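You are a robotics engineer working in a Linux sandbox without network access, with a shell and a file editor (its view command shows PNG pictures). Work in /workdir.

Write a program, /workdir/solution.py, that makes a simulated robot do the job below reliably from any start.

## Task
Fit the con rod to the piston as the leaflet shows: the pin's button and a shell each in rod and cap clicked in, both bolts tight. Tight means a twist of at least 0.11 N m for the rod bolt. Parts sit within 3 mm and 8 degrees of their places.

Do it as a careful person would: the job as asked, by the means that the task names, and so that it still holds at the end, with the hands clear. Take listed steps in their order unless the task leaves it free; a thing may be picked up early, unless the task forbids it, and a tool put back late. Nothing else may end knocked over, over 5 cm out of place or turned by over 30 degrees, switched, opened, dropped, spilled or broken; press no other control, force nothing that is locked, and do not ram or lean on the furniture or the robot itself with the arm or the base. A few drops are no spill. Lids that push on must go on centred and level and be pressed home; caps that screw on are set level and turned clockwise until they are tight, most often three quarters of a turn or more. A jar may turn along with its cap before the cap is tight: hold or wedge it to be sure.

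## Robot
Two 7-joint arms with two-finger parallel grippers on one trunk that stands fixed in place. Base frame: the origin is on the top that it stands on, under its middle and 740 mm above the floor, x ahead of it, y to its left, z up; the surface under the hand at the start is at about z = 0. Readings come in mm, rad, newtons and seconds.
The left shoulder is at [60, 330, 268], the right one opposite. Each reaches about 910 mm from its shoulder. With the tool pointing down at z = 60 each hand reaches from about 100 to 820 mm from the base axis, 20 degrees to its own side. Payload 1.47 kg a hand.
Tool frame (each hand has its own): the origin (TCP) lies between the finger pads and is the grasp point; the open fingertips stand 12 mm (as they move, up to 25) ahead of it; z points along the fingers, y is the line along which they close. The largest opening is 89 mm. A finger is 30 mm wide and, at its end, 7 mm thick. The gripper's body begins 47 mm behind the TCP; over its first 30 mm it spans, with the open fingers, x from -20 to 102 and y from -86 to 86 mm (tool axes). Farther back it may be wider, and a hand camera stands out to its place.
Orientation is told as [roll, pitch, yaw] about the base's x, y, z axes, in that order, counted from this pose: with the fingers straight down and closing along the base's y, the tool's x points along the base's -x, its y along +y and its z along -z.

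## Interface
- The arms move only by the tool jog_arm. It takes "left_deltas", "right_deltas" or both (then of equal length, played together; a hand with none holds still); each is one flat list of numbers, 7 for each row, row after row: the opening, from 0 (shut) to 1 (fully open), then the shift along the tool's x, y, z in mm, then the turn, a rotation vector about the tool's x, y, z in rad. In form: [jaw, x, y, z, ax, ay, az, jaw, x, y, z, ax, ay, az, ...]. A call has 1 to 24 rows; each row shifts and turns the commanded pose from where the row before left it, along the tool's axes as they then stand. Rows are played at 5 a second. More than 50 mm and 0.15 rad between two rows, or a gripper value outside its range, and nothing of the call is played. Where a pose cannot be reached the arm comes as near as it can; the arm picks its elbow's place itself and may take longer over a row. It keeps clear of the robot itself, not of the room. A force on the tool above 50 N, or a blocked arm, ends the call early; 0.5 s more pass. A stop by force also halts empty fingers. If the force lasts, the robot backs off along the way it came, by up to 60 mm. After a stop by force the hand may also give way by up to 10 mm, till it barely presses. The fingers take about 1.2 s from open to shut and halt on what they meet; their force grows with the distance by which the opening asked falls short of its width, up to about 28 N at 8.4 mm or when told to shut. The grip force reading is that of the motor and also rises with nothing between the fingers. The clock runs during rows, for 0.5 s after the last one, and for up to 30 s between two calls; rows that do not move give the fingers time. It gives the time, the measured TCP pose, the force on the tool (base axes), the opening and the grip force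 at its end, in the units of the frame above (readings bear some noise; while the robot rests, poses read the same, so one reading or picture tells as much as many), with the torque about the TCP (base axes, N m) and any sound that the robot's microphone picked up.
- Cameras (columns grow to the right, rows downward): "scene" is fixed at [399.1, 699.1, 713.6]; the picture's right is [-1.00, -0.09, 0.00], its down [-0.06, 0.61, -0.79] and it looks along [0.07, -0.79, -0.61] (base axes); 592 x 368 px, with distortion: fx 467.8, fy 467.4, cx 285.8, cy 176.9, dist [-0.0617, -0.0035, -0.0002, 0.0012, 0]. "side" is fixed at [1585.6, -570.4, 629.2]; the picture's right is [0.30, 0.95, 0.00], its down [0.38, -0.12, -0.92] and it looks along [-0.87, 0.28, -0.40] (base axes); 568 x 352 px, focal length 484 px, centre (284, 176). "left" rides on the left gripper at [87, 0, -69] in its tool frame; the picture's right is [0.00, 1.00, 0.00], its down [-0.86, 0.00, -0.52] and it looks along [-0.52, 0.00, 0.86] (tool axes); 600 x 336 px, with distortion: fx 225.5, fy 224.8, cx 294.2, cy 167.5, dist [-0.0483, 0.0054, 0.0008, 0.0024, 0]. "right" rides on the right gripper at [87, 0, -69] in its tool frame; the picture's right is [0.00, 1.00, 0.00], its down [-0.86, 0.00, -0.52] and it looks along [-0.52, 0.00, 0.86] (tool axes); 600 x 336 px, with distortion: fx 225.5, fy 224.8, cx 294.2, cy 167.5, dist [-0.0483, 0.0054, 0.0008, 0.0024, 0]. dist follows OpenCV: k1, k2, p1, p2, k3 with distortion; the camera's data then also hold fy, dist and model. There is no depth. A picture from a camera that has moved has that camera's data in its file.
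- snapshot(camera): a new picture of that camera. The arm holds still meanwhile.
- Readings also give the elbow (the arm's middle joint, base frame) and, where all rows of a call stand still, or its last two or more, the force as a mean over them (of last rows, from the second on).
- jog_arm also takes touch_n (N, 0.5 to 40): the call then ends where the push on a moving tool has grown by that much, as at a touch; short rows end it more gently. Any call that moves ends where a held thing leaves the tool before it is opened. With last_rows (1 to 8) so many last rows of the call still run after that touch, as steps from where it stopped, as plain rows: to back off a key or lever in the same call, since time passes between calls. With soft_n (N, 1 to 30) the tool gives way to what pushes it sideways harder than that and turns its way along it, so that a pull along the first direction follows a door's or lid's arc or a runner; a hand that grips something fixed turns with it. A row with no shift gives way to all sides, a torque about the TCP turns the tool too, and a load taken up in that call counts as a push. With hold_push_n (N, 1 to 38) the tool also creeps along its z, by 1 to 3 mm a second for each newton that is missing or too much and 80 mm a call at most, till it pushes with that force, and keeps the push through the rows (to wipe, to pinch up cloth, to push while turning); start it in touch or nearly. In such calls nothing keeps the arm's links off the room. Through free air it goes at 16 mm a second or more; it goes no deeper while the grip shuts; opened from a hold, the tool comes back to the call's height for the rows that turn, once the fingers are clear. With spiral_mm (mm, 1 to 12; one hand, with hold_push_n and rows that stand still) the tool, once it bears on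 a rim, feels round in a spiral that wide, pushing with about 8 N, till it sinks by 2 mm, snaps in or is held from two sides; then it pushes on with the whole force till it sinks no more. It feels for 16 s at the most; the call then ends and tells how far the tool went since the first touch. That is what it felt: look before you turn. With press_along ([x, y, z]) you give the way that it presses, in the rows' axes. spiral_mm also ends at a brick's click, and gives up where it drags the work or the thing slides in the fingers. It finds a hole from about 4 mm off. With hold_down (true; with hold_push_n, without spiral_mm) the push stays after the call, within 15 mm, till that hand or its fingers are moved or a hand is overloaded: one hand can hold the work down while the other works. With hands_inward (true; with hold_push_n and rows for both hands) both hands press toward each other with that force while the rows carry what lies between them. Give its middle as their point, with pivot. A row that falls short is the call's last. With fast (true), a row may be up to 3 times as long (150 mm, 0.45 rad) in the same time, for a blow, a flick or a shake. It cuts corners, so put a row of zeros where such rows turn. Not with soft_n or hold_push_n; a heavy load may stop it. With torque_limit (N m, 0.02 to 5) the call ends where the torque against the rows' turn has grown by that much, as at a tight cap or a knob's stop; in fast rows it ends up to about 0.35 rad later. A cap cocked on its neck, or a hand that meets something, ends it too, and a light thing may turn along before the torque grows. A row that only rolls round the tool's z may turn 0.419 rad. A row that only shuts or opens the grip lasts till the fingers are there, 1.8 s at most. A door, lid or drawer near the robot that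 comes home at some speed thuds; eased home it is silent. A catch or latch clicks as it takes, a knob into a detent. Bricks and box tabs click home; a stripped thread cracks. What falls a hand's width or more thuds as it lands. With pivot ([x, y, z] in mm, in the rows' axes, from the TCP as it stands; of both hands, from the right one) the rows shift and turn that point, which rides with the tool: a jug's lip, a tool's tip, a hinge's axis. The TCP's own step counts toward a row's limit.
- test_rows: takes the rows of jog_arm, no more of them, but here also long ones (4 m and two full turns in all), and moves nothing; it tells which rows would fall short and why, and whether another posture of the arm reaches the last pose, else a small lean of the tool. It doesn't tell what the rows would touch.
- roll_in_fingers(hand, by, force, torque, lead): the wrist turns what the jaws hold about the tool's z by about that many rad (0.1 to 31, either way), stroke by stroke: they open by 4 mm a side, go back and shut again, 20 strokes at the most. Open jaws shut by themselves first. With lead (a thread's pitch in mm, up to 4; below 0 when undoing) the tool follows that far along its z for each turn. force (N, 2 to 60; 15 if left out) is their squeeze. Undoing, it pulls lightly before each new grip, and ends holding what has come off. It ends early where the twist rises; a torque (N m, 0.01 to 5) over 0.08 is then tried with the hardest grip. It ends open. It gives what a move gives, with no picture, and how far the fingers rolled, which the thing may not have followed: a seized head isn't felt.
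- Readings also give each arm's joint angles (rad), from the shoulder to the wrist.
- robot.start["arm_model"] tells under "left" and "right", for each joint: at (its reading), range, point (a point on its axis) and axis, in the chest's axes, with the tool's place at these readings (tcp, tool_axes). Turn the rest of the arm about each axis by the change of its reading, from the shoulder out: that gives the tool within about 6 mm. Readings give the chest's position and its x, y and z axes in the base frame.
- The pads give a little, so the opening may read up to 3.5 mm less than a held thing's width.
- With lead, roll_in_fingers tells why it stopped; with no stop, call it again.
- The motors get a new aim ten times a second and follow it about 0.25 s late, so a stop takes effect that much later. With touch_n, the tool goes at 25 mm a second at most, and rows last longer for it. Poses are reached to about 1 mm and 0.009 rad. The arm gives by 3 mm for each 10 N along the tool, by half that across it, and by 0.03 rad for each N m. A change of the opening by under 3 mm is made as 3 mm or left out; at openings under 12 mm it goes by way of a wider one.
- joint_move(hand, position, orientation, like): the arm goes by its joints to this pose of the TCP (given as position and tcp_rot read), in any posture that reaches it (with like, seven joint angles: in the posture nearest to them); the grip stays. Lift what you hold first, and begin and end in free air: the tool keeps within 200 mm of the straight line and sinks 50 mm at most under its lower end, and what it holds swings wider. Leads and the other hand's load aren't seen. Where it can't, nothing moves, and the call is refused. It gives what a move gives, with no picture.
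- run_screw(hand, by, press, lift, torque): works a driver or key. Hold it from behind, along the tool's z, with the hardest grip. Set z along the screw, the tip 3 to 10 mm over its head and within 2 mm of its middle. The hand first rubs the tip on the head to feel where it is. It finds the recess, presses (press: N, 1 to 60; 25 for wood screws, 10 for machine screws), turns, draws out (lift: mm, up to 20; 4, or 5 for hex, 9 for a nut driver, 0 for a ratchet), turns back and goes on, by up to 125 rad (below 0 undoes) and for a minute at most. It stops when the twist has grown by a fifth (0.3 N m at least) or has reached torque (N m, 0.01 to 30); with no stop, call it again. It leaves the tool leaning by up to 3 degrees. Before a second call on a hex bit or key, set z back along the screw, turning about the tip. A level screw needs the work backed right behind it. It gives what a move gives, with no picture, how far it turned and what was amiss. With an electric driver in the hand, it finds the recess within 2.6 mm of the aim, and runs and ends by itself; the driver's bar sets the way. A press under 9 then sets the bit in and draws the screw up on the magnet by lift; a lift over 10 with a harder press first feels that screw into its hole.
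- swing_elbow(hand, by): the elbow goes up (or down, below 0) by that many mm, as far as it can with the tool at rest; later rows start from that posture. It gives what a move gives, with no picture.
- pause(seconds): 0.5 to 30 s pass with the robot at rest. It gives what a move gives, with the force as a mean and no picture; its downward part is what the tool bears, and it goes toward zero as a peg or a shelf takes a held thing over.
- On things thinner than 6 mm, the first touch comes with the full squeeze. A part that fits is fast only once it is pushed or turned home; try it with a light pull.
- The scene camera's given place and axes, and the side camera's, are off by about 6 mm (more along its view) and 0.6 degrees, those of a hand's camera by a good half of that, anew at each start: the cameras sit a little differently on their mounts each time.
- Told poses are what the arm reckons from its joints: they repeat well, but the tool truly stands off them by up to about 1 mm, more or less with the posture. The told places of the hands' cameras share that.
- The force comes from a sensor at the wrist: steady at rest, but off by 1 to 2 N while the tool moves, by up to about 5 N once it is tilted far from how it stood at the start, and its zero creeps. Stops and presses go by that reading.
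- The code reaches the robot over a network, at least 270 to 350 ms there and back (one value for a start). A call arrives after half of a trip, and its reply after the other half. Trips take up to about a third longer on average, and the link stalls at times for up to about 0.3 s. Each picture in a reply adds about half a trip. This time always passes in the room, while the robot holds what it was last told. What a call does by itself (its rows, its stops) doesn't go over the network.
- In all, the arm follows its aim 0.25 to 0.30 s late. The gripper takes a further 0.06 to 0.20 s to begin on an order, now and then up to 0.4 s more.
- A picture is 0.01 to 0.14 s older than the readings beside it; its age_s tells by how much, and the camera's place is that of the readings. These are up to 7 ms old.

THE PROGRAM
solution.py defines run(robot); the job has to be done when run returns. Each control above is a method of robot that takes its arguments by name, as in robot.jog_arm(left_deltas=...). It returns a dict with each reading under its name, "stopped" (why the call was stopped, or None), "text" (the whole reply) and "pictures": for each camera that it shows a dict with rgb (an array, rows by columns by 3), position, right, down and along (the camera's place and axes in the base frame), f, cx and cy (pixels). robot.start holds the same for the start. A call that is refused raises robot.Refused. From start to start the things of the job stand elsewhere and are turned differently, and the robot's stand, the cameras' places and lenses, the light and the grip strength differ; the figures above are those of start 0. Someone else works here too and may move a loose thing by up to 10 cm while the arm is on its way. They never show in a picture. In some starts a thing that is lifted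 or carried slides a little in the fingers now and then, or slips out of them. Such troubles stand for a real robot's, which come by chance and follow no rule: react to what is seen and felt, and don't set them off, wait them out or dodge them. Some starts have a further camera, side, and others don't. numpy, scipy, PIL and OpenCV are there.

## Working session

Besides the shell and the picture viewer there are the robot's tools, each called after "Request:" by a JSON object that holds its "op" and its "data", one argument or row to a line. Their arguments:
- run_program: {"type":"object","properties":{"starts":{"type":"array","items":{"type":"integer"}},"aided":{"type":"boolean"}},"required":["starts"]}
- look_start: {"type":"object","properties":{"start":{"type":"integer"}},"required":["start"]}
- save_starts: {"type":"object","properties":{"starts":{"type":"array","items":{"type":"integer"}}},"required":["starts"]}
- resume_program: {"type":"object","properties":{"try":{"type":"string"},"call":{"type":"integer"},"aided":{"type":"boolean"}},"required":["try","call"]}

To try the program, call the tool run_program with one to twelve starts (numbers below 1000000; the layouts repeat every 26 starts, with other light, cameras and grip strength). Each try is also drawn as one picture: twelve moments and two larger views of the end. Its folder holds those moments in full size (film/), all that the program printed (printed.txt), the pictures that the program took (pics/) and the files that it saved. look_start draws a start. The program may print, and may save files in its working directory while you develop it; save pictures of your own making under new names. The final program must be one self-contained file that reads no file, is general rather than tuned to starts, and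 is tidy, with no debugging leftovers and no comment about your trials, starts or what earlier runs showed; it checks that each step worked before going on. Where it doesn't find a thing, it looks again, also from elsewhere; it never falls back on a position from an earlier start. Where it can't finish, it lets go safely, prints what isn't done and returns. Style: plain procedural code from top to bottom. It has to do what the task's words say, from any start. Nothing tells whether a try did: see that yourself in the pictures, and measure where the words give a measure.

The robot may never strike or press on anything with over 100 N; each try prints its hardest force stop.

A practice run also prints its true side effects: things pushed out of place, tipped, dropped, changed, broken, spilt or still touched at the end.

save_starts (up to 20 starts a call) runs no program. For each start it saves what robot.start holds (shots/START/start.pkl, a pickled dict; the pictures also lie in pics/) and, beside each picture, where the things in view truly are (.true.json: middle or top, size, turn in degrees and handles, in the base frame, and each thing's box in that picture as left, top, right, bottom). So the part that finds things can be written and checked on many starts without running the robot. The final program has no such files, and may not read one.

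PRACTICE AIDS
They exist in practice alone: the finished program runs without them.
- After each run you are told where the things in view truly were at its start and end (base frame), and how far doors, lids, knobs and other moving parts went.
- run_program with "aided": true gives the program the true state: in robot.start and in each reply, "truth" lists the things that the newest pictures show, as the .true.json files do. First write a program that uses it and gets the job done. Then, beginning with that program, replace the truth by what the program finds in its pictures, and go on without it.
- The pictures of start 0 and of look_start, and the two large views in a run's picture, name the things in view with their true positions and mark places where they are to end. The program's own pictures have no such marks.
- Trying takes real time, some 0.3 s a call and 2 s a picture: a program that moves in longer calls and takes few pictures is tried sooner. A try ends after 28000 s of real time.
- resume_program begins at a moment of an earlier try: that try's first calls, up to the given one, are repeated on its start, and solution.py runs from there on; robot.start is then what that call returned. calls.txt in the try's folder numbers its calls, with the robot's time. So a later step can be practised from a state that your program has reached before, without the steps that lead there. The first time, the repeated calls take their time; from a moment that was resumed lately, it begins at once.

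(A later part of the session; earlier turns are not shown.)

```bash
cd /workdir && cut -c1-230 runs/021_start0/log.txt | sed -n 1,175p
```

```text
1 jog_a l {'left_': 2} [527.3, 3.2, 345.1] f [-0.1, 0.0, 0.0] g 88.8  
2 jog_a l {'left_': 2} [527.4, 3.4, 345.1] f [-0.2, -0.1, -0.2] g 45.5  
3 snapshot left
4 jog_a l {'left_': 2} [527.4, 3.4, 345.0] f [-0.1, 0.0, -0.1] g 13.6  
5 snapshot left
6 jog_a r {'right': 1} [362.7, -387.0, 344.9] f [0.0, 0.1, 0.0] g 88.8  
7 jog_a r {'right': 2} [362.7, -386.9, 344.7] f [-0.1, 0.1, -0.1] g 44.4  
8 snapshot right
9 jog_a r {'right': 2} [362.7, -386.9, 344.7] f [-0.1, -0.1, 0.1] g 13.6  
10 snapshot right
11 joint r  [189.6, -554.8, 438.0] f [-0.1, -0.4, 0.0] g 13.6  
12 joint l  [254.5, 115.0, 385.6] f [0.0, -0.1, 0.1] g 13.6  
13 joint l  [255.1, 114.7, 325.3] f [-0.2, -0.1, 0.4] g 13.6  
14 jog_a l {'left_': 2} [254.3, 115.4, 325.4] f [0.1, -0.2, 0.1] g 88.8  
15 snapshot left
16 joint l  [272.8, 383.0, 426.1] f [0.0, -0.2, 0.1] g 88.8  
17 joint l  [59.8, 588.8, 437.4] f [-0.1, -0.2, 0.0] g 88.8  
18 joint r  [439.8, -557.0, 400.0] f [-0.5, -0.4, 0.0] g 13.6  
19 joint r  [663.7, -316.3, 325.6] f [0.0, -0.4, 0.4] g 13.6  
20 jog_a r {'right': 2} [663.8, -315.9, 325.2] f [-0.2, -0.2, 0.2] g 88.8  
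21 snapshot right
22 joint r  [509.0, -532.7, 445.8] f [-0.1, -0.5, 0.0] g 88.8  
23 joint r  [509.8, -531.5, 325.5] f [-0.2, -0.2, 0.1] g 88.8  
24 snapshot right
25 joint r  [453.4, -75.5, 444.9] f [0.0, -0.4, 0.1] g 88.8  
26 joint r  [453.5, -75.5, 325.0] f [-0.1, 0.2, 0.3] g 88.8  
27 snapshot right
28 joint r  [282.9, -330.1, 385.2] f [-0.3, -0.1, 0.2] g 88.8  
29 joint r  [284.0, -330.0, 325.2] f [-0.3, 0.0, -0.1] g 88.8  
30 snapshot right
31 joint r  [331.6, -329.6, 544.7] f [-0.1, -0.1, -0.1] g 88.8  
32 joint_move {} REFUSED it found no way there; nothing moved
33 joint r  [258.2, -237.7, 560.9] f [-0.3, -0.1, -0.2] g 88.8  
34 joint_move {} REFUSED it found no way there; nothing moved
35 joint r  [273.8, -178.7, 518.7] f [-0.3, 0.1, 0.1] g 88.8  
36 joint_move {} REFUSED it found no way there; nothing moved
37 joint r  [139.4, -309.2, 426.6] f [-0.1, -0.3, -0.1] g 88.8  
!!! a view is left out: the right arm found no way
   # review [('rod0', 0.42), ('cap0', 0.47), ('cop0', 0.44), ('bol0', 0.43), ('bri0', 0.41), ('bol0', 0.37), ('pin0', 0.34), ('dow0', 0.32), ('but0', 0.27), ('dow0', 0.23)]  20s
===== 0 the rod in the piston call 37 53s
38 joint r  [214.5, -529.3, 383.6] f [-0.4, -0.2, 0.1] g 88.8  
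39 joint r  [559.3, -296.8, 200.4] f [-0.1, -0.5, 0.2] g 88.8  
40 joint r  [558.2, -297.2, 140.6] f [-0.2, -0.6, 0.0] g 88.8  
41 jog_a r {'right': 2} [558.3, -297.3, 140.6] f [-0.3, -0.5, 0.1] g 36.8  
42 snapshot right
   # review [('cop0', 0.5), ('rod0', 0.37), ('cap0', 0.25), ('pin0', 0.25), ('bol0', 0.25), ('bol0', 0.25), ('bri0', 0.25), ('but0', 0.25), ('dow0', 0.25), ('dow0', 0.23)]  
43 jog_a r {'right': 3} [558.6, -296.6, 80.3] f [-0.1, -0.6, -0.1] g 36.8  
44 snapshot right
   # judge ('rod', np.float64(0.25), array([ 557.87, -296.12,   11.79]), array([ 0.07, -0.2 , -0.04]), np.float64(90.0)) [0.51 0.51] 
45 jog_a r {'right': 1} [558.6, -296.8, 80.5] f [-0.3, -0.6, 0.2] g 36.8  
46 jog_a r {'right': 13, 'touch': 5} [558.2, -296.5, 30.7] f [-0.2, -0.4, 0.1] g 36.8  
47 jog_a r {'right': 2} [558.2, -296.6, 30.6] f [-0.3, -0.6, 0.0] g 26.5  
48 jog_a r {'right': 11} [558.1, -296.1, 140.4] f [-0.1, -0.6, -4.1] g 26.5  
49 snapshot right
   # examine ('rod', array([ 0.46,  0.19, -0.08,  0.21,  0.34,  0.03])) [0.55] 
   # take ('rod', ('right', [1], np.float64(2.2)))  16s
   # fetch ('right', np.float64(2.0), array([-0.61, -0.61, -0.5 ]))  17s
50 joint r  [459.0, -107.0, 215.4] f [-0.4, -0.5, -4.2] g 26.5  
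51 jog_a r {'right': 5} [459.2, -106.8, 160.6] f [0.1, -0.5, -3.6] g 26.5  
52 snapshot right
   # examine ('rod', array([-0.19,  0.04, -0.27, -0.21, -0.33, -0.05])) [0.52 0.52 0.52 0.52] 
   # refresh (array([-0.03,  0.08,  0.32]), {'pis': [-0.0, -0.1, 0.0, 0.0, 0.0, 0.1]}) [0.58 0.58] 
53 jog_a r {'right': 1} [459.1, -107.1, 160.4] f [0.0, -0.6, -4.1] g 26.5  
54 jog_a r {'right': 12, 'touch': 6} [395.1, -170.5, 160.2] f [-0.1, -0.7, -3.9] g 26.5  
55 jog_a r {'right': 1} [395.0, -170.6, 160.3] f [-0.1, -0.5, -4.1] g 26.5  
56 jog_a r {'right': 1} [395.2, -170.6, 161.6] f [-0.3, -0.7, -4.1] g 26.5  
57 jog_a r {'right': 17, 'touch': 6} [394.6, -171.2, 115.3] f [0.0, -0.3, -3.1] g 26.5 stopped in row 17 (right hand): the force on the tool changed by as much as was asked; the commanded pose now lies on the row's line, as far al
58 jog_a r {'right': 2} [394.6, -171.2, 115.3] f [-0.1, -0.5, 0.1] g 36.3  
59 jog_a r {'right': 5} [427.9, -138.1, 142.5] f [-0.1, -0.6, 0.0] g 36.3  
   # insert ('rod', array([ 0.12,  0.35, -0.51,  0.02,  0.11, -0.21]))  30s
60 snapshot right
   # refresh (array([-0.18,  0.04,  0.03]), {'pis': [-0.1, -0.1, 0.0, 0.0, 0.0, -0.2]}) [0.46 0.46] 
   # inspect ('rod', array([ 0.13,  0.19, -0.34, -0.01,  0.05, -0.06])) [0.46 0.46 0.55] 
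===== 1 the pin call 60 84s
61 joint r  [601.7, 17.5, 124.4] f [0.0, -0.6, 0.3] g 36.3  
62 joint r  [762.0, 107.5, 355.5] f [-0.1, -0.4, -0.8] g 36.3  
63 joint r  [338.1, 27.5, 147.2] f [-0.1, -0.4, 0.4] g 36.3  
64 jog_a r {'right': 2} [339.6, 27.4, 146.8] f [-0.3, -0.6, 0.2] g 39.6  
65 snapshot right
   # review [('but0', 0.51), ('pin0', 0.32), ('bol0', 0.28), ('cap0', 0.25), ('bol0', 0.25), ('cop0', 0.25), ('bri0', 0.25), ('dow0', 0.25), ('dow0', 0.23)]  
66 jog_a r {'right': 4} [339.2, 27.3, 86.4] f [-0.4, -0.9, 0.4] g 39.6  
67 snapshot right
   # judge ('pin', np.float64(0.33), array([311.06,  -1.09,  25.47]), array([-0.01, -0.03, -0.07]), np.float64(90.0)) [0.54 0.54] 
68 jog_a r {'right': 1} [339.0, 27.4, 86.7] f [-0.3, -0.6, 0.2] g 39.6  
69 jog_a r {'right': 13, 'touch': 5} [339.1, 26.6, 36.9] f [0.1, -0.5, 0.1] g 39.6  
70 jog_a r {'right': 2} [339.1, 26.8, 37.1] f [-0.2, -0.3, 0.1] g 23.9  
71 jog_a r {'right': 10} [339.0, 26.7, 146.9] f [0.0, -0.8, -1.7] g 23.9  
72 snapshot right
   # examine ('pin', array([ 1.51, -0.08, -1.89,  0.11,  0.64,  0.25])) [0.46 0.5  0.3  0.36] 
   # take ('pin', ('right', [1], np.float64(1.0)))  11s
   # fetch ('right', np.float64(0.1), array([ 0.24, -0.86, -0.45]))  12s
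73 joint r  [739.2, 79.4, 494.5] f [-0.1, -0.6, -1.5] g 23.9  
74 joint r  [452.9, -100.6, 114.3] f [-0.1, -0.5, -1.7] g 23.9  
75 jog_a r {'right': 5} [453.4, -100.7, 58.8] f [-0.2, -0.5, -1.7] g 23.9  
76 snapshot right
   # examine ('pin', array([ 0.81,  0.23,  0.72,  0.01, -1.33,  0.1 ])) [0.41 0.31 0.3  0.35] 
   # refresh (array([ 0.23, -0.24,  0.6 ]), {'pis': [0.1, -0.1, 0.0, 0.0, 0.0, -0.1], 'rod': [0.2, 0.2, 193.5, -0.0, -0.0, 0.2]}) [0.51 0.51] 
77 jog_a r {'right': 1} [452.1, -99.8, 59.3] f [0.1, -0.7, -1.6] g 23.9  
78 jog_a r {'right': 1} [451.6, -100.1, 60.5] f [0.0, -0.6, -1.6] g 23.9  
79 jog_a r {'right': 1} [451.6, -100.1, 60.4] f [0.2, -0.6, -1.5] g 23.9  
80 jog_a r {'right': 18, 'touch': 6} [415.8, -136.3, 60.6] f [1.3, 1.6, -5.1] g 23.9  
81 jog_a r {'right': 2} [416.1, -136.4, 60.8] f [1.0, -1.2, 1.7] g 40.5  
82 jog_a r {'right': 5} [400.6, -90.4, 85.5] f [-0.1, -0.7, 0.1] g 40.0  
   # insert ('pin', array([ 0.36,  0.13, 21.01, -0.01,  0.27, -0.07]))  23s
83 jog_a r {'right': 2} [400.6, -90.0, 85.8] f [0.1, -0.6, -0.3] g 0.0  
84 joint r  [444.3, -123.3, 108.7] f [0.0, -0.4, -0.1] g 0.0  
85 snapshot right
   # refresh (array([-0.39, -0.54,  0.36]), {'pis': [0.0, -0.2, 0.0, 0.0, 0.0, -0.1], 'rod': [-0.2, 0.2, 193.6, 0.0, -0.0, 0.1]}) [0.43 0.43] 
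86 jog_a r {'right': 5} [443.8, -122.9, 53.5] f [0.0, -0.5, 0.0] g 0.0  
87 jog_a r {'right': 1} [443.8, -124.2, 53.6] f [0.1, -0.6, 0.0] g 0.0  
88 jog_a r {'right': 1} [443.6, -123.1, 54.7] f [-0.1, -0.7, -0.1] g 0.0  
89 jog_a r {'right': 7, 'touch': 8} [429.1, -136.4, 54.3] f [0.6, -0.3, 0.0] g 0.0  
90 jog_a r {'right': 7, 'touch': 8} [423.5, -142.3, 55.0] f [0.7, 0.5, -0.5] g 0.0 stopped in row 6 (right hand): the force on the tool changed by as much as was asked; the commanded pose now lies on the row's line, as far along a
91 jog_a r {'right': 9} [443.8, -123.9, 108.3] f [-0.1, -0.6, -0.2] g 0.0  
   # press (np.float64(1.3809218139396537), 'right')  8s
===== 2 the pin's button call 91 115s
92 joint r  [402.4, -79.2, 197.6] f [-0.1, -0.5, 0.0] g 0.0  
93 joint r  [397.7, -18.9, 387.6] f [0.0, -0.7, -0.3] g 0.0  
94 joint r  [397.6, -19.6, 147.1] f [0.0, -0.4, 0.2] g 0.0  
95 jog_a r {'right': 2} [397.8, -19.3, 146.7] f [-0.2, -0.5, 0.3] g 40.0  
96 snapshot right
   # review [('but0', 0.61), ('bol0', 0.42), ('cap0', 0.25), ('bol0', 0.25), ('cop0', 0.25), ('bri0', 0.25), ('dow0', 0.25), ('dow0', 0.23)]  
97 jog_a r {'right': 4} [397.6, -19.7, 87.1] f [-0.2, -0.8, 0.4] g 40.0  
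98 snapshot right
   # judge ('button', np.float64(0.6), array([391.64, -15.7 ,   9.2 ]), array([-0.1 ,  0.37, -0.13]), np.float64(0.0)) [0.91 0.91] 
99 jog_a r {'right': 1} [397.5, -19.9, 87.3] f [-0.1, -0.5, 0.2] g 40.0  
100 jog_a r {'right': 13, 'touch': 5} [397.7, -19.1, 36.9] f [-0.1, -0.5, 0.2] g 40.0  
101 jog_a r {'right': 2} [397.8, -19.0, 37.0] f [0.0, -0.6, 0.5] g 23.7  
102 jog_a r {'right': 11} [397.1, -19.1, 147.8] f [-0.2, -0.7, -0.1] g 23.7  
103 snapshot right
   # examine ('button', array([-0.22, -0.06,  0.12,  0.01, -0.06, -0.05])) [0.52 0.53 0.53 0.53] 
   # take ('button', ('right', [1], np.float64(0.3)))  12s
   # fetch ('right', np.float64(0.2), array([-0.25, -0.75, -0.62]))  13s
104 joint r  [383.1, 136.0, 256.5] f [-0.5, -0.7, 0.3] g 23.7  
105 joint r  [175.3, 292.9, 516.5] f [0.0, -0.8, -0.1] g 23.7  
106 joint r  [398.3, 142.9, 242.9] f [-0.1, -0.8, 0.0] g 23.7  
107 joint r  [434.6, -125.6, 115.2] f [0.0, -0.5, 0.1] g 23.7  
108 jog_a r {'right': 5} [436.9, -125.1, 60.3] f [0.1, -0.5, 0.0] g 23.7  
109 snapshot right
   # examine ('button', array([ 2.85,  0.1 , -3.7 ,  0.04,  1.99,  0.13])) [0.34 0.4  0.43 0.43] 
   # refresh (array([-0.36, -0.44,  0.58]), {'pis': [-0.1, -0.1, 0.0, 0.0, 0.0, -0.1], 'rod': [-0.2, 0.2, 193.6, 0.0, -0.1, 0.1]}) [0.51 0.52] 
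110 jog_a r {'right': 1} [432.2, -129.8, 59.6] f [-0.1, -0.4, -0.3] g 23.7  
111 snapshot right
   # examine ('button', array([ 0.36,  0.15, -0.32,  0.11, -0.21,  0.21])) [0.53 0.55 0.55 0.55] 
   # refresh (array([-0.32, -0.78,  0.85]), {'pis': [-0.1, -0.1, 0.0, 0.0, 0.0, 0.1], 'rod': [-0.2, 0.2, 193.6, 0.0, -0.1, 0.1]}) [0.51 0.51] 
112 jog_a r {'right': 1} [431.8, -130.0, 59.4] f [-0.1, -0.7, -0.1] g 23.7  
113 jog_a r {'right': 1} [431.8, -129.8, 60.6] f [0.0, -0.7, -0.1] g 23.7  
114 jog_a r {'right': 1} [431.1, -131.0, 59.2] f [-0.2, -0.6, -0.1] g 23.7  
115 jog_a r {'right': 7, 'touch': 5} [423.5, -137.6, 59.6] f [0.3, 0.1, -0.4] g 23.7 stopped in row 6 (right hand): the force on the tool changed by as much as was asked; the commanded pose now lies on the row's line, as far along
116 jog_a r {'right': 2, 'hold_': 7, 'spira': 2.5, 'press': [-0.69, -0.0, 0.72]} [421.2, -136.8, 61.2] f [4.6, 4.4, -5.5] g 23.7  ['the right tool went since the first touch: [-2.0, 1.0, 1.4]']
117 jog_a r {'right': 3} [428.3, -132.3, 60.8] f [-2.3, -1.5, -5.5] g 23.7  
118 jog_a r {'right': 1} [430.9, -129.3, 61.0] f [-1.3, -3.9, -5.7] g 23.7  
119 jog_a r {'right': 1} [431.6, -128.2, 60.5] f [0.1, -1.9, -2.9] g 23.7  
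120 jog_a r {'right': 1} [431.8, -129.8, 60.3] f [-0.3, 0.3, -1.0] g 23.7  
121 snapshot right
   # examine ('button', array([ 0.11, -0.13,  0.05, -0.07, -0.13, -0.17])) [0.41 0.41 0.41 0.41] 
   # refresh (array([-0.09, -0.19,  0.81]), {'pis': [-0.1, -0.2, 0.0, 0.0, 0.0, 1.0], 'rod': [-0.2, 0.2, 193.6, 0.0, -0.0, 0.1]}) [0.51 0.51] 
122 jog_a r {'right': 1} [431.5, -129.6, 60.5] f [-0.3, -1.0, -2.1] g 23.7  
123 jog_a r {'right': 1} [431.7, -128.4, 60.4] f [0.5, -1.0, -1.1] g 23.7  
124 jog_a r {'right': 1} [430.8, -128.4, 59.1] f [0.5, -0.6, -0.3] g 23.7  
125 jog_a r {'right': 7, 'touch': 5} [422.5, -136.8, 59.7] f [0.7, -0.2, -0.6] g 23.7 stopped in row 7 (right hand): the force on the tool changed by as much as was asked; the commanded pose now lies on the row's line, as far alon
126 jog_a r {'right': 2, 'hold_': 7, 'spira': 3.5, 'press': [-0.69, 0.01, 0.73]} [423.4, -138.4, 60.6] f [3.9, 4.7, -0.4] g 23.7  ['the right tool went since the first touch: [1.0, -1.5, 0.6]']
127 jog_a r {'right': 3} [429.7, -133.8, 59.3] f [-2.7, 0.0, -1.6] g 23.7  
128 jog_a r {'right': 1} [432.9, -129.4, 60.8] f [-0.5, -1.2, -2.0] g 23.7  
129 jog_a r {'right': 1} [432.7, -128.1, 60.8] f [-0.1, -0.9, -1.0] g 23.7  
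130 jog_a r {'right': 1} [430.7, -129.6, 59.7] f [0.4, -1.1, -0.5] g 23.7  
131 snapshot right
   # examine ('button', array([ 0.14,  0.14, -0.28,  0.09, -0.03,  0.2 ])) [0.33 0.34 0.34 0.33] 
   # refresh (array([-0.12, -0.8 ,  0.78]), {'pis': [-0.2, -0.1, 0.0, 0.0, 0.0, 0.4], 'rod': [-0.2, 0.2, 193.6, -0.0, -0.1, 0.1]}) [0.5 0.5] 
132 jog_a r {'right': 1} [431.8, -129.4, 59.4] f [0.0, -0.7, -0.4] g 23.7  
133 jog_a r {'right': 1} [431.9, -129.5, 60.0] f [-0.1, -0.9, -0.8] g 23.7  
134 jog_a r {'right': 1} [431.0, -130.8, 59.9] f [0.4, -0.5, -0.6] g 23.7  
135 jog_a r {'right': 7, 'touch': 5} [423.2, -137.6, 60.5] f [1.2, 0.3, -1.0] g 23.7 stopped in row 6 (right hand): the force on the tool changed by as much as was asked; the commanded pose now lies on the row's line, as far along
136 jog_a r {'right': 2, 'hold_': 7, 'spira': 4.5, 'press': [-0.7, -0.0, 0.72]} [422.0, -136.8, 60.5] f [5.1, 3.8, -0.2] g 23.7  ['the right tool went since the first touch: [-1.4, 0.8, 0.0]']
137 jog_a r {'right': 2} [428.3, -131.4, 59.4] f [-0.1, -0.9, 0.2] g 23.7  
```

View /workdir/runs/021_start0/film.png

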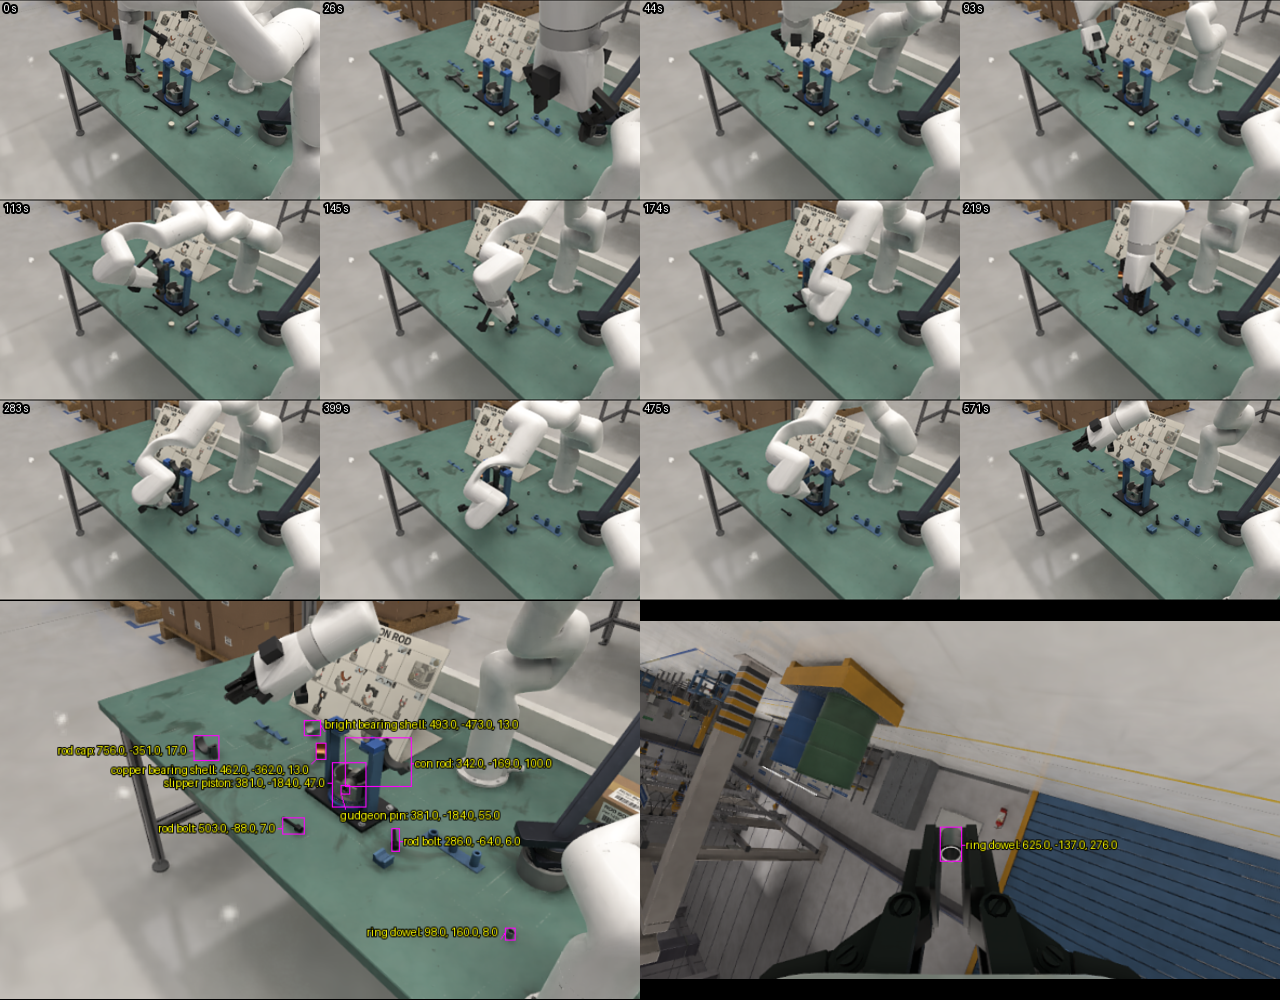

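```bash
cd /workdir && cut -c1-170 runs/021_start0/log.txt | sed -n '176,400p' | grep -v "'right': 1}" | head -150; ls runs/021_start0/dbg | tr '\n' ' '; cat tools/mont.py
```

```text
139 jog_a r {'right': 6} [435.3, -126.0, 115.6] f [-0.1, -0.9, 0.0] g 23.7  
!!! the pin's button: the button did not go into its seat; trying again
   # fetch ('right', np.float64(0.2), array([-0.08, -0.93, -0.34]))  
140 joint r  [429.8, -127.6, 111.7] f [0.2, -0.8, 0.2] g 23.7  
141 jog_a r {'right': 5} [430.3, -127.5, 56.8] f [0.0, -0.7, 0.0] g 23.7  
142 snapshot right
   # examine ('button', array([-0.13,  0.15, -0.39,  0.12,  0.29,  0.23])) [0.27 0.27 0.27 0.27] 
   # refresh (array([-0.2 , -0.25,  0.59]), {'pis': [-0.2, -0.1, 0.0, 0.0, 0.0, 0.5], 'rod': [0.1, -0.0, 193.7, -0.1, -0.1, 0.6]}) [0.48 0.48] 
144 jog_a r {'right': 7, 'touch': 5} [421.6, -135.7, 57.4] f [0.5, 0.5, -0.9] g 23.7 stopped in row 6 (right hand): the force on the tool changed by as much as was asked;
145 jog_a r {'right': 2, 'hold_': 7, 'spira': 2.5, 'press': [-0.68, -0.01, 0.73]} [419.0, -134.7, 59.2] f [8.8, 2.9, -1.2] g 23.7  ['the right tool went since the first t
146 jog_a r {'right': 3} [424.6, -128.3, 58.3] f [0.0, -1.0, -0.9] g 23.7  
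149 snapshot right
   # examine ('button', array([ 0.01,  0.04, -0.13,  0.04, -0.06,  0.06])) [0.28 0.27 0.19 0.31] 
   # refresh (array([-0.22, -0.3 ,  0.81]), {'pis': [-0.0, -0.2, 0.0, 0.0, 0.0, 1.3], 'rod': [0.2, -0.1, 193.7, -0.1, -0.2, 0.8]}) [0.47 0.47] 
153 jog_a r {'right': 7, 'touch': 5} [421.0, -135.2, 57.7] f [0.7, 0.0, -0.5] g 23.7 stopped in row 7 (right hand): the force on the tool changed by as much as was asked;
154 jog_a r {'right': 2, 'hold_': 7, 'spira': 3.5, 'press': [-0.69, -0.01, 0.73]} [421.1, -136.5, 59.1] f [4.4, 5.8, 0.0] g 23.7  ['the right tool went since the first to
155 jog_a r {'right': 2} [427.0, -131.1, 57.7] f [-0.9, -0.4, -0.3] g 23.7  
159 snapshot right
   # examine ('button', array([ 0.51,  0.11,  0.2 ,  0.09, -0.51,  0.16])) [0.32 0.29 0.35 0.23] 
   # refresh (array([ 0.1 , -0.84,  0.73]), {'pis': [-0.1, -0.2, 0.0, 0.0, 0.0, 0.4], 'rod': [-0.2, 0.2, 193.4, -0.0, -0.1, 0.5]}) [0.48 0.48] 
162 jog_a r {'right': 7, 'touch': 5} [421.6, -136.1, 57.8] f [0.9, 0.0, -0.8] g 23.7 stopped in row 6 (right hand): the force on the tool changed by as much as was asked;
163 jog_a r {'right': 2, 'hold_': 7, 'spira': 4.5, 'press': [-0.69, -0.01, 0.72]} [423.1, -137.8, 61.8] f [-0.2, 8.8, -7.7] g 23.7  ['the right tool went since the first 
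164 jog_a r {'right': 2} [427.9, -135.3, 60.4] f [-6.9, 0.5, -7.7] g 23.7  
165 jog_a r {'right': 2} [431.6, -131.0, 61.1] f [-4.7, -0.7, -8.6] g 23.7  
166 jog_a r {'right': 6} [433.5, -126.7, 115.9] f [0.3, -0.7, -0.2] g 23.7  
!!! the pin's button: the button did not go into its seat; trying again
   # fetch ('right', np.float64(0.1), array([-0.26, -0.76, -0.6 ]))  
168 joint r  [595.5, 284.4, 286.3] f [0.2, -1.0, -0.3] g 23.7  
169 joint r  [430.8, -129.5, 114.3] f [0.2, -1.0, -0.3] g 23.7  
170 jog_a r {'right': 5} [431.5, -129.6, 68.1] f [-2.5, -3.3, 23.4] g 23.7  
!!! the pin's button: the right hand did not arrive (None); trying again
   # fetch ('right', np.float64(0.0), array([-0.26, -0.76, -0.6 ]))  
172 joint r  [430.9, -129.1, 173.8] f [0.3, -1.1, 0.1] g 23.7  
173 joint r  [431.3, -129.5, 114.5] f [0.3, -0.9, -0.1] g 23.7  
174 jog_a r {'right': 5} [431.0, -129.1, 58.8] f [0.3, -0.8, 0.0] g 23.7  
175 snapshot right
   # examine ('button', array([ 1.67, -0.2 ,  2.41, -0.02, -2.93, -0.4 ])) [0.41 0.43 0.42 0.42] 
   # refresh (array([0.02, 0.12, 0.69]), {'pis': [0.1, -0.1, 0.0, 0.0, 0.0, 0.2], 'rod': [-0.0, 0.2, 193.4, -0.1, -0.3, 0.6]}) [0.44 0.47] 
177 snapshot right
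   # examine ('button', array([ 0.03, -0.02,  0.14, -0.01, -0.21, -0.04])) [0.4  0.4  0.43 0.41] 
   # refresh (array([-0.17,  0.05,  0.84]), {'pis': [0.1, 0.0, 0.0, 0.0, 0.0, 0.2], 'rod': [0.1, 0.2, 193.4, -0.1, -0.4, 0.6]}) [0.49 0.49] 
181 jog_a r {'right': 7, 'touch': 5} [421.0, -136.5, 64.3] f [0.6, -0.8, -0.1] g 23.7 stopped in row 7 (right hand): the force on the tool changed by as much as was asked
182 jog_a r {'right': 2, 'hold_': 7, 'spira': 2.5, 'press': [-0.73, -0.0, 0.68]} [417.0, -135.5, 67.1] f [3.4, 5.1, 2.8] g 23.7  ['the right tool went since the first tou
183 jog_a r {'right': 2} [417.2, -134.7, 67.0] f [0.6, 0.9, -0.2] g 39.1  
184 jog_a r {'right': 5} [428.0, -98.9, 100.3] f [0.1, -0.7, 0.5] g 39.1  ['heard: thud, thud']
   # insert ('button', array([-1.66, -4.47,  5.84,  0.37,  0.17,  2.16]))  28s
186 jog_a r {'right': 2} [430.1, -94.7, 102.7] f [0.4, -1.0, -0.1] g 0.0  
187 joint r  [426.1, -107.8, 128.2] f [0.3, -0.9, 0.0] g 0.0  
188 joint r  [436.8, -123.4, 174.1] f [0.1, -1.0, -0.1] g 0.0  
189 joint r  [436.8, -123.8, 114.2] f [0.0, -1.3, 0.2] g 0.0  
190 snapshot right
   # refresh (array([-0.02, -0.86, -0.27]), {'pis': [0.3, 0.3, 0.0, 0.0, 0.0, 0.1], 'rod': [0.2, 0.2, 193.2, -0.1, -0.3, 0.6]}) [0.31 0.31] 
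191 jog_a r {'right': 5} [436.8, -124.1, 58.9] f [0.1, -1.1, 0.0] g 0.0  
194 jog_a r {'right': 2, 'touch': 12} [432.9, -128.2, 59.1] f [0.5, -1.0, 0.2] g 0.0  
195 jog_a r {'right': 8, 'touch': 12} [424.3, -137.6, 60.8] f [2.2, 0.7, -0.5] g 0.0 stopped in row 8 (right hand): the force on the tool changed by as much as was asked;
196 jog_a r {'right': 8} [436.6, -122.7, 113.6] f [0.3, -1.2, 0.2] g 0.0  
   # press (np.float64(-4.212293154146531), 'right')  10s
197 jog_a r {'right': 2} [436.6, -123.0, 113.4] f [0.3, -1.2, -0.1] g 0.0  
198 joint r  [434.9, -121.7, 172.2] f [0.3, -1.2, -0.2] g 0.0  
199 joint r  [434.8, -121.3, 111.9] f [0.3, -1.3, -0.3] g 0.0  
200 snapshot right
   # refresh (array([ 0.15, -0.34,  0.59]), {'pis': [0.3, 0.4, 0.0, 0.0, 0.0, -0.3], 'rod': [0.0, -0.3, 193.3, -0.3, -0.2, 0.4]}) [0.28 0.29] 
201 jog_a r {'right': 5} [435.2, -123.1, 57.7] f [0.4, -1.2, 0.0] g 0.0  
204 jog_a r {'right': 2, 'touch': 15} [431.6, -127.2, 58.7] f [0.5, -1.0, 0.1] g 0.0  
205 jog_a r {'right': 9, 'touch': 15} [416.3, -135.8, 61.2] f [1.8, 1.3, -1.1] g 0.0 stopped in row 9 (right hand): the force on the tool changed by as much as was asked;
206 jog_a r {'right': 9} [434.9, -123.2, 112.9] f [0.6, -0.8, 0.2] g 0.0  
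   # press (np.float64(-9.035147962873358), 'right')  9s
208 jog_a r {'right': 2} [435.2, -122.1, 111.7] f [0.4, -1.0, 0.0] g 0.0  
209 joint r  [435.4, -122.0, 112.5] f [0.4, -0.9, 0.0] g 0.0  
210 snapshot right
   # refresh (array([-0.02, -0.25,  0.59]), {'pis': [0.2, 0.5, 0.0, 0.0, 0.0, -0.4], 'rod': [-0.0, -0.4, 193.4, -0.5, 0.0, 0.2]}) [0.29 0.3 ] 
211 jog_a r {'right': 5} [435.8, -122.7, 57.6] f [0.1, -0.8, -0.1] g 0.0  
212 jog_a r {'right': 2, 'touch': 18} [431.5, -126.9, 57.7] f [0.4, -1.0, -0.1] g 0.0  
213 jog_a r {'right': 10, 'touch': 18} [420.6, -135.8, 62.1] f [1.4, 1.4, -1.2] g 0.0 stopped in row 10 (right hand): the force on the tool changed by as much as was aske
214 jog_a r {'right': 9} [435.0, -123.8, 111.8] f [0.5, -1.0, -0.4] g 0.0  
   # press (np.float64(-5.892296017774769), 'right')  7s
===== 3 the first dowel call 215 344s
216 joint r  [649.5, -13.6, 230.2] f [0.5, -1.1, -0.2] g 0.0  
217 joint r  [226.5, -247.5, 324.8] f [0.6, -1.1, -0.2] g 0.0  
218 joint r  [226.2, -247.7, 144.9] f [0.4, -0.9, 0.1] g 0.0  
219 jog_a r {'right': 2} [226.2, -247.7, 144.9] f [0.4, -1.1, 0.0] g 28.1  
220 snapshot right
   # review [('dow0', 0.43), ('cap0', 0.25), ('bol0', 0.25), ('bol0', 0.25), ('cop0', 0.25), ('bri0', 0.25), ('dow0', 0.23)]  
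221 jog_a r {'right': 4} [226.6, -246.9, 84.5] f [0.7, -1.0, 0.1] g 28.1  
222 snapshot right
   # judge ('dowel', np.float64(0.5), array([ 226.81, -247.1 ,    8.11]), array([-0.26, -0.17, -0.05]), np.float64(0.0)) [0.79 0.79] 
224 jog_a r {'right': 13, 'touch': 5} [227.0, -246.6, 34.5] f [0.5, -1.0, 0.2] g 28.1  
225 jog_a r {'right': 2} [226.9, -246.8, 34.4] f [0.6, -1.1, 0.3] g 12.0  
226 jog_a r {'right': 10} [226.6, -246.8, 144.5] f [0.6, -1.0, -0.2] g 12.0  
227 snapshot right
   # examine ('dowel', array([-0.15, -0.13, -0.27,  0.18, -1.11,  0.01])) [0.61] 
   # take ('dowel', ('right', [0], np.float64(0.7)))  10s
   # fetch ('right', np.float64(0.3), array([ 0.02,  0.02, -1.  ]))  12s
228 joint r  [226.4, -246.8, 264.5] f [0.6, -1.3, -0.3] g 12.0  
229 joint r  [454.0, -135.3, 342.3] f [0.2, -1.5, -0.2] g 12.0  
230 joint_move {} REFUSED it found no way there; nothing moved
231 joint_move {} REFUSED it found no way there; nothing moved
232 joint_move {} REFUSED it found no way there; nothing moved
233 joint_move {} REFUSED it found no way there; nothing moved
234 joint_move {} REFUSED it found no way there; nothing moved
235 joint_move {} REFUSED it found no way there; nothing moved
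236 joint_move {} REFUSED it found no way there; nothing moved
!!! the first dowel: the right arm found no way; trying again
   # fetch ('right', np.float64(0.2), array([ 0.02,  0.02, -1.  ]))  
237 joint_move {} REFUSED it found no way there; nothing moved
238 joint_move {} REFUSED it found no way there; nothing moved
239 joint_move {} REFUSED it found no way there; nothing moved
240 joint_move {} REFUSED it found no way there; nothing moved
241 joint_move {} REFUSED it found no way there; nothing moved
242 joint_move {} REFUSED it found no way there; nothing moved
243 joint_move {} REFUSED it found no way there; nothing moved
244 joint_move {} REFUSED it found no way there; nothing moved
!!! the first dowel: the right arm found no way; trying again
   # fetch ('right', np.float64(0.2), array([ 0.02,  0.02, -1.  ]))  
245 joint_move {} REFUSED it found no way there; nothing moved
246 joint_move {} REFUSED it found no way there; nothing moved
247 joint_move {} REFUSED it found no way there; nothing moved
248 joint_move {} REFUSED it found no way there; nothing moved
249 joint_move {} REFUSED it found no way there; nothing moved
250 joint_move {} REFUSED it found no way there; nothing moved
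251 joint_move {} REFUSED it found no way there; nothing moved
252 joint_move {} REFUSED it found no way there; nothing moved
!!! the first dowel: the right arm found no way; trying again
   # fetch ('right', np.float64(0.2), array([ 0.02,  0.02, -1.  ]))  
253 joint_move {} REFUSED it found no way there; nothing moved
254 joint_move {} REFUSED it found no way there; nothing moved
255 joint_move {} REFUSED it found no way there; nothing moved
256 joint_move {} REFUSED it found no way there; nothing moved
257 joint_move {} REFUSED it found no way there; nothing moved
258 joint_move {} REFUSED it found no way there; nothing moved
259 joint_move {} REFUSED it found no way there; nothing moved
260 joint_move {} REFUSED it found no way there; nothing moved
!!! the first dowel: the right arm found no way; trying again
   # fetch ('right', np.float64(0.2), array([ 0.02,  0.02, -1.  ]))  
261 joint_move {} REFUSED it found no way there; nothing moved
262 joint_move {} REFUSED it found no way there; nothing moved
263 joint_move {} REFUSED it found no way there; nothing moved
264 joint_move {} REFUSED it found no way there; nothing moved
265 joint_move {} REFUSED it found no way there; nothing moved
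266 joint_move {} REFUSED it found no way there; nothing moved
267 joint_move {} REFUSED it found no way there; nothing moved
268 joint_move {} REFUSED it found no way there; nothing moved
!!! the first dowel: the right arm found no way; trying again
   # fetch ('right', np.float64(0.2), array([ 0.02,  0.02, -1.  ]))  
269 joint_move {} REFUSED it found no way there; nothing moved
270 joint_move {} REFUSED it found no way there; nothing moved
271 joint_move {} REFUSED it found no way there; nothing moved
272 joint_move {} REFUSED it found no way there; nothing moved
273 joint_move {} REFUSED it found no way there; nothing moved
274 joint_move {} REFUSED it found no way there; nothing moved
044_judge.png 049_examine.png 052_examine.png 052_refresh.png 060_inspect.png 060_refresh.png 067_judge.png 072_examine.png 076_examine.png 076_refresh.png 085_refresh.png 098_judge.png 103_examine.png 109_examine.png 109_refresh.png 111_examine.png 111_refresh.png 121_examine.png 121_refresh.png 131_examine.png 131_refresh.png 142_examine.png 142_refresh.png 149_examine.png 149_refresh.png 159_examine.png 159_refresh.png 175_examine.png 175_refresh.png 177_examine.png 177_refresh.png 190_refresh.png 200_refresh.png 210_refresh.png 222_judge.png 227_examine.png import sys, cv2, numpy as np
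def mont(files, out, cols=2, scale=1.0, crop=None, labels=None):
    ims=[]
    for i,f in enumerate(files):
        im=cv2.imread(f) if isinstance(f,str) else f
        if crop: im=im[crop[1]:crop[3],crop[0]:crop[2]]
        im=cv2.resize(im,None,fx=scale,fy=scale,interpolation=cv2.INTER_CUBIC if scale>1 else cv2.INTER_AREA)
        lab=labels[i] if labels else (f[-26:] if isinstance(f,str) else str(i))
        cv2.putText(im,lab,(3,13),0,0.45,(0,255,255),1)
        ims.append(im)
    h=max(i.shape[0] for i in ims); w=max(i.shape[1] for i in ims)
    rows=(len(ims)+cols-1)//cols
    M=np.zeros((h*rows,w*cols,3),np.uint8)
    for k,im in enumerate(ims):
        M[(k//cols)*h:(k//cols)*h+im.shape[0],(k%cols)*w:(k%cols)*w+im.shape[1]]=im
    cv2.imwrite(out,M)
if __name__=='__main__':
    out=sys.argv[1]; cols=int(sys.argv[2]); scale=float(sys.argv[3])
    fs=sys.argv[4:]; crop=None
    if fs[0].startswith('c='): crop=[int(x) for x in fs[0][2:].split(',')]; fs=fs[1:]
    mont(fs,out,cols,scale,crop)
```

```bash
cd /workdir/runs/021_start0/dbg && python3 ../../../tools/mont.py /workdir/v/a.png 4 0.8 072_examine.png 076_examine.png 103_examine.png 109_examine.png 111_examine.png 111_refresh.png 142_examine.png 175_examine.png; ls ../pics | head -40 | tr '\n' ' '
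```

```text
000_left.json 000_left.png 000_right.json 000_right.png 000_scene.json 000_scene.png 000_side.json 000_side.png 003_left.json 003_left.png 006_left.json 006_left.png 009_right.json 009_right.png 012_right.json 012_right.png 018_left.json 018_left.png 026_right.json 026_right.png 030_right.json 030_right.png 034_right.json 034_right.png 037_right.json 037_right.png 053_right.json 053_right.png 055_right.json 055_right.png 061_right.json 061_right.png 066_right.json 066_right.png 076_right.json 076_right.png 082_right.json 082_right.png 085_right.json 085_right.png 
```

View /workdir/v/a.png

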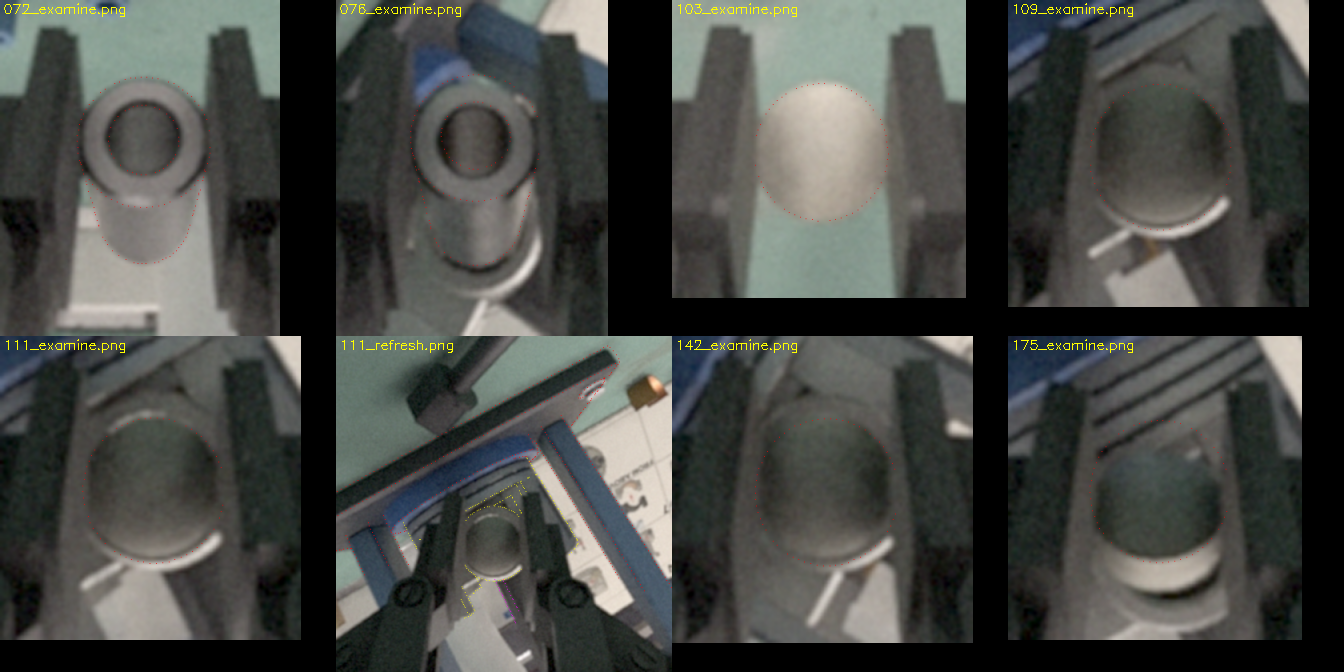

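```bash
cd /workdir/runs/021_start0 && ls; sed -n '228,236p' calls.txt | cut -c1-330; grep -n -v REFUSED log.txt | tail -32 | grep -v "fetch\|^.*File\|\^\^" | cut -c1-140 | head -14
```

```text
calls.txt
dbg
end.pkl
film
film.png
log.txt
pics
printed.txt
solution.py
step0.pkl
step1.pkl
step2.pkl
step3.pkl
295:228 joint r  [226.4, -246.8, 264.5] f [0.6, -1.3, -0.3] g 12.0  
296:229 joint r  [454.0, -135.3, 342.3] f [0.2, -1.5, -0.2] g 12.0  
304:!!! the first dowel: the right arm found no way; trying again
314:!!! the first dowel: the right arm found no way; trying again
324:!!! the first dowel: the right arm found no way; trying again
334:!!! the first dowel: the right arm found no way; trying again
344:!!! the first dowel: the right arm found no way; trying again
354:!!! the first dowel: the right arm found no way; trying again
364:!!! the first dowel: the right arm found no way; trying again
365:!!! stopped: it failed too often. Not done: the first dowel, the second dowel, the shell in the rod, the shell in the cap, the cap on th
367:286 joint r  [603.1, -137.9, 290.6] f [0.5, -1.2, -0.1] g 12.0  
373:Traceback (most recent call last):
375:    try: (resume(robot) if RESUME else _run(robot))
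378:    park(hand)
```

```bash
cd /workdir/runs/021_start0 && wc -l calls.txt; sed -n '1,6p' calls.txt | cut -c1-250; tail -8 calls.txt | cut -c1-300; ls film; python3 ../../tools/mont.py /workdir/v/a.png 2 1 film/*1[01]*; cat ../../tools/lib.py | head -30
```

```text
227 calls.txt
1 1.4 s jog_arm
2 3.3 s jog_arm
3 3.6 s snapshot
4 5.5 s jog_arm
5 5.9 s snapshot
6 7.7 s jog_arm
220 522.8 s jog_arm
221 526.3 s jog_arm
222 528.2 s jog_arm
223 531.1 s jog_arm
224 531.5 s snapshot
225 533.4 s joint_move
226 535.5 s joint_move
227 568.0 s joint_move
00_0s.png
01_26s.png
02_44s.png
03_93s.png
04_113s.png
05_145s.png
06_174s.png
07_219s.png
08_283s.png
09_399s.png
10_475s.png
11_571s.png
import pickle,json,sys,os,glob,time
for f in sorted(glob.glob('/workdir/src/[1-5]*.py')): exec(compile(open(f).read(),f,'exec'))
np.set_printoptions(precision=2,suppress=True,linewidth=170)
def camT(p): return frame(p['position'],Rotation.from_matrix(np.stack([p['right'],p['down'],p['along']],1)).as_matrix())
def ld(pat):
    f=glob.glob(pat if pat.startswith(('/','runs')) else 'runs/%s_*/s%s*.pkl'%tuple(pat.split(':')))[0]
    d=pickle.load(open(f,'rb')); d['name']=f; return d
def draw(view,items,scale=3,g=0.7,crop=None,pad=25):
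    im=(255*(view['rgb'][:,:,::-1]/255.).clip(0,1)**g).astype(np.uint8)
    px=[seen_edges(view,m,T,c)[1] for m,T,c in items]
    if crop is None:
        a=np.concatenate(px) if px and sum(map(len,px)) else np.array([[0,0],[600,336]]); crop=[*np.maximum(a.min(0)-pad,0).astype(int),*(a.max(0)+pad).astype(int)]
    im=cv2.resize(im[crop[1]:crop[3],crop[0]:crop[2]],None,fx=scale,fy=scale,interpolation=cv2.INTER_CUBIC)
    for k,p in enumerate(px):
        for x,y in (p-crop[:2]+0.5)*scale: cv2.circle(im,(int(x),int(y)),0 if scale<3 else 1,[(0,0,255),(0,255,255),(255,0,255),(255,255,0)][k%4],-1)
    return im
def label(im,t): cv2.putText(im,t,(2,12),0,0.42,(0,0,0),3); cv2.putText(im,t,(2,12),0,0.42,(0,255,255),1); return im
def sheet(ims,out,width=1900):
    rows=[[]]
    for i in ims:
        if rows[-1] and sum(j.shape[1]+3 for j in rows[-1])+i.shape[1]>width: rows.append([])
        rows[-1].append(i)
    def hcat(ims):
        h=max(i.shape[0] for i in ims); return np.hstack([np.pad(i,((0,h-i.shape[0]),(0,3),(0,0))) for i in ims])
    rows=[hcat(r) for r in rows]; w=max(r.shape[1] for r in rows)
    cv2.imwrite(out,np.vstack([np.pad(r,((0,3),(0,w-r.shape[1]),(0,0))) for r in rows]))
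def vec2T(x): return frame(x[:3],rot(np.array(x[3:6])))
def T2vec(T): return np.r_[T[:3,3],np.degrees(rotvec(T[:3,:3]))]
F0=frame([382.3,-183.8,0],rot(EZ*rad(135)))
from scipy.spatial import cKDTree
```

```bash
cd /workdir/runs/021_start0 && ls pics/*.png | tail -5; f=$(ls pics/*.png | tail -4); python3 ../../tools/mont.py /workdir/v/a.png 3 0.8 film/10_475s.png film/11_571s.png $f; sed -n '205,227p' calls.txt | tr '\n' ';'
```

```text
pics/235_right.png
pics/245_right.png
pics/256_right.png
pics/258_right.png
pics/264_right.png
205 494.8 s jog_arm;206 495.9 s joint_move;207 496.2 s snapshot;208 498.9 s jog_arm;209 500.2 s jog_arm;210 503.1 s jog_arm;211 505.8 s jog_arm;212 506.9 s jog_arm;213 511.9 s joint_move;214 514.9 s joint_move;215 516.6 s joint_move;216 518.5 s jog_arm;217 518.9 s snapshot;218 521.0 s jog_arm;219 521.3 s snapshot;220 522.8 s jog_arm;221 526.3 s jog_arm;222 528.2 s jog_arm;223 531.1 s jog_arm;224 531.5 s snapshot;225 533.4 s joint_move;226 535.5 s joint_move;227 568.0 s joint_move;
```

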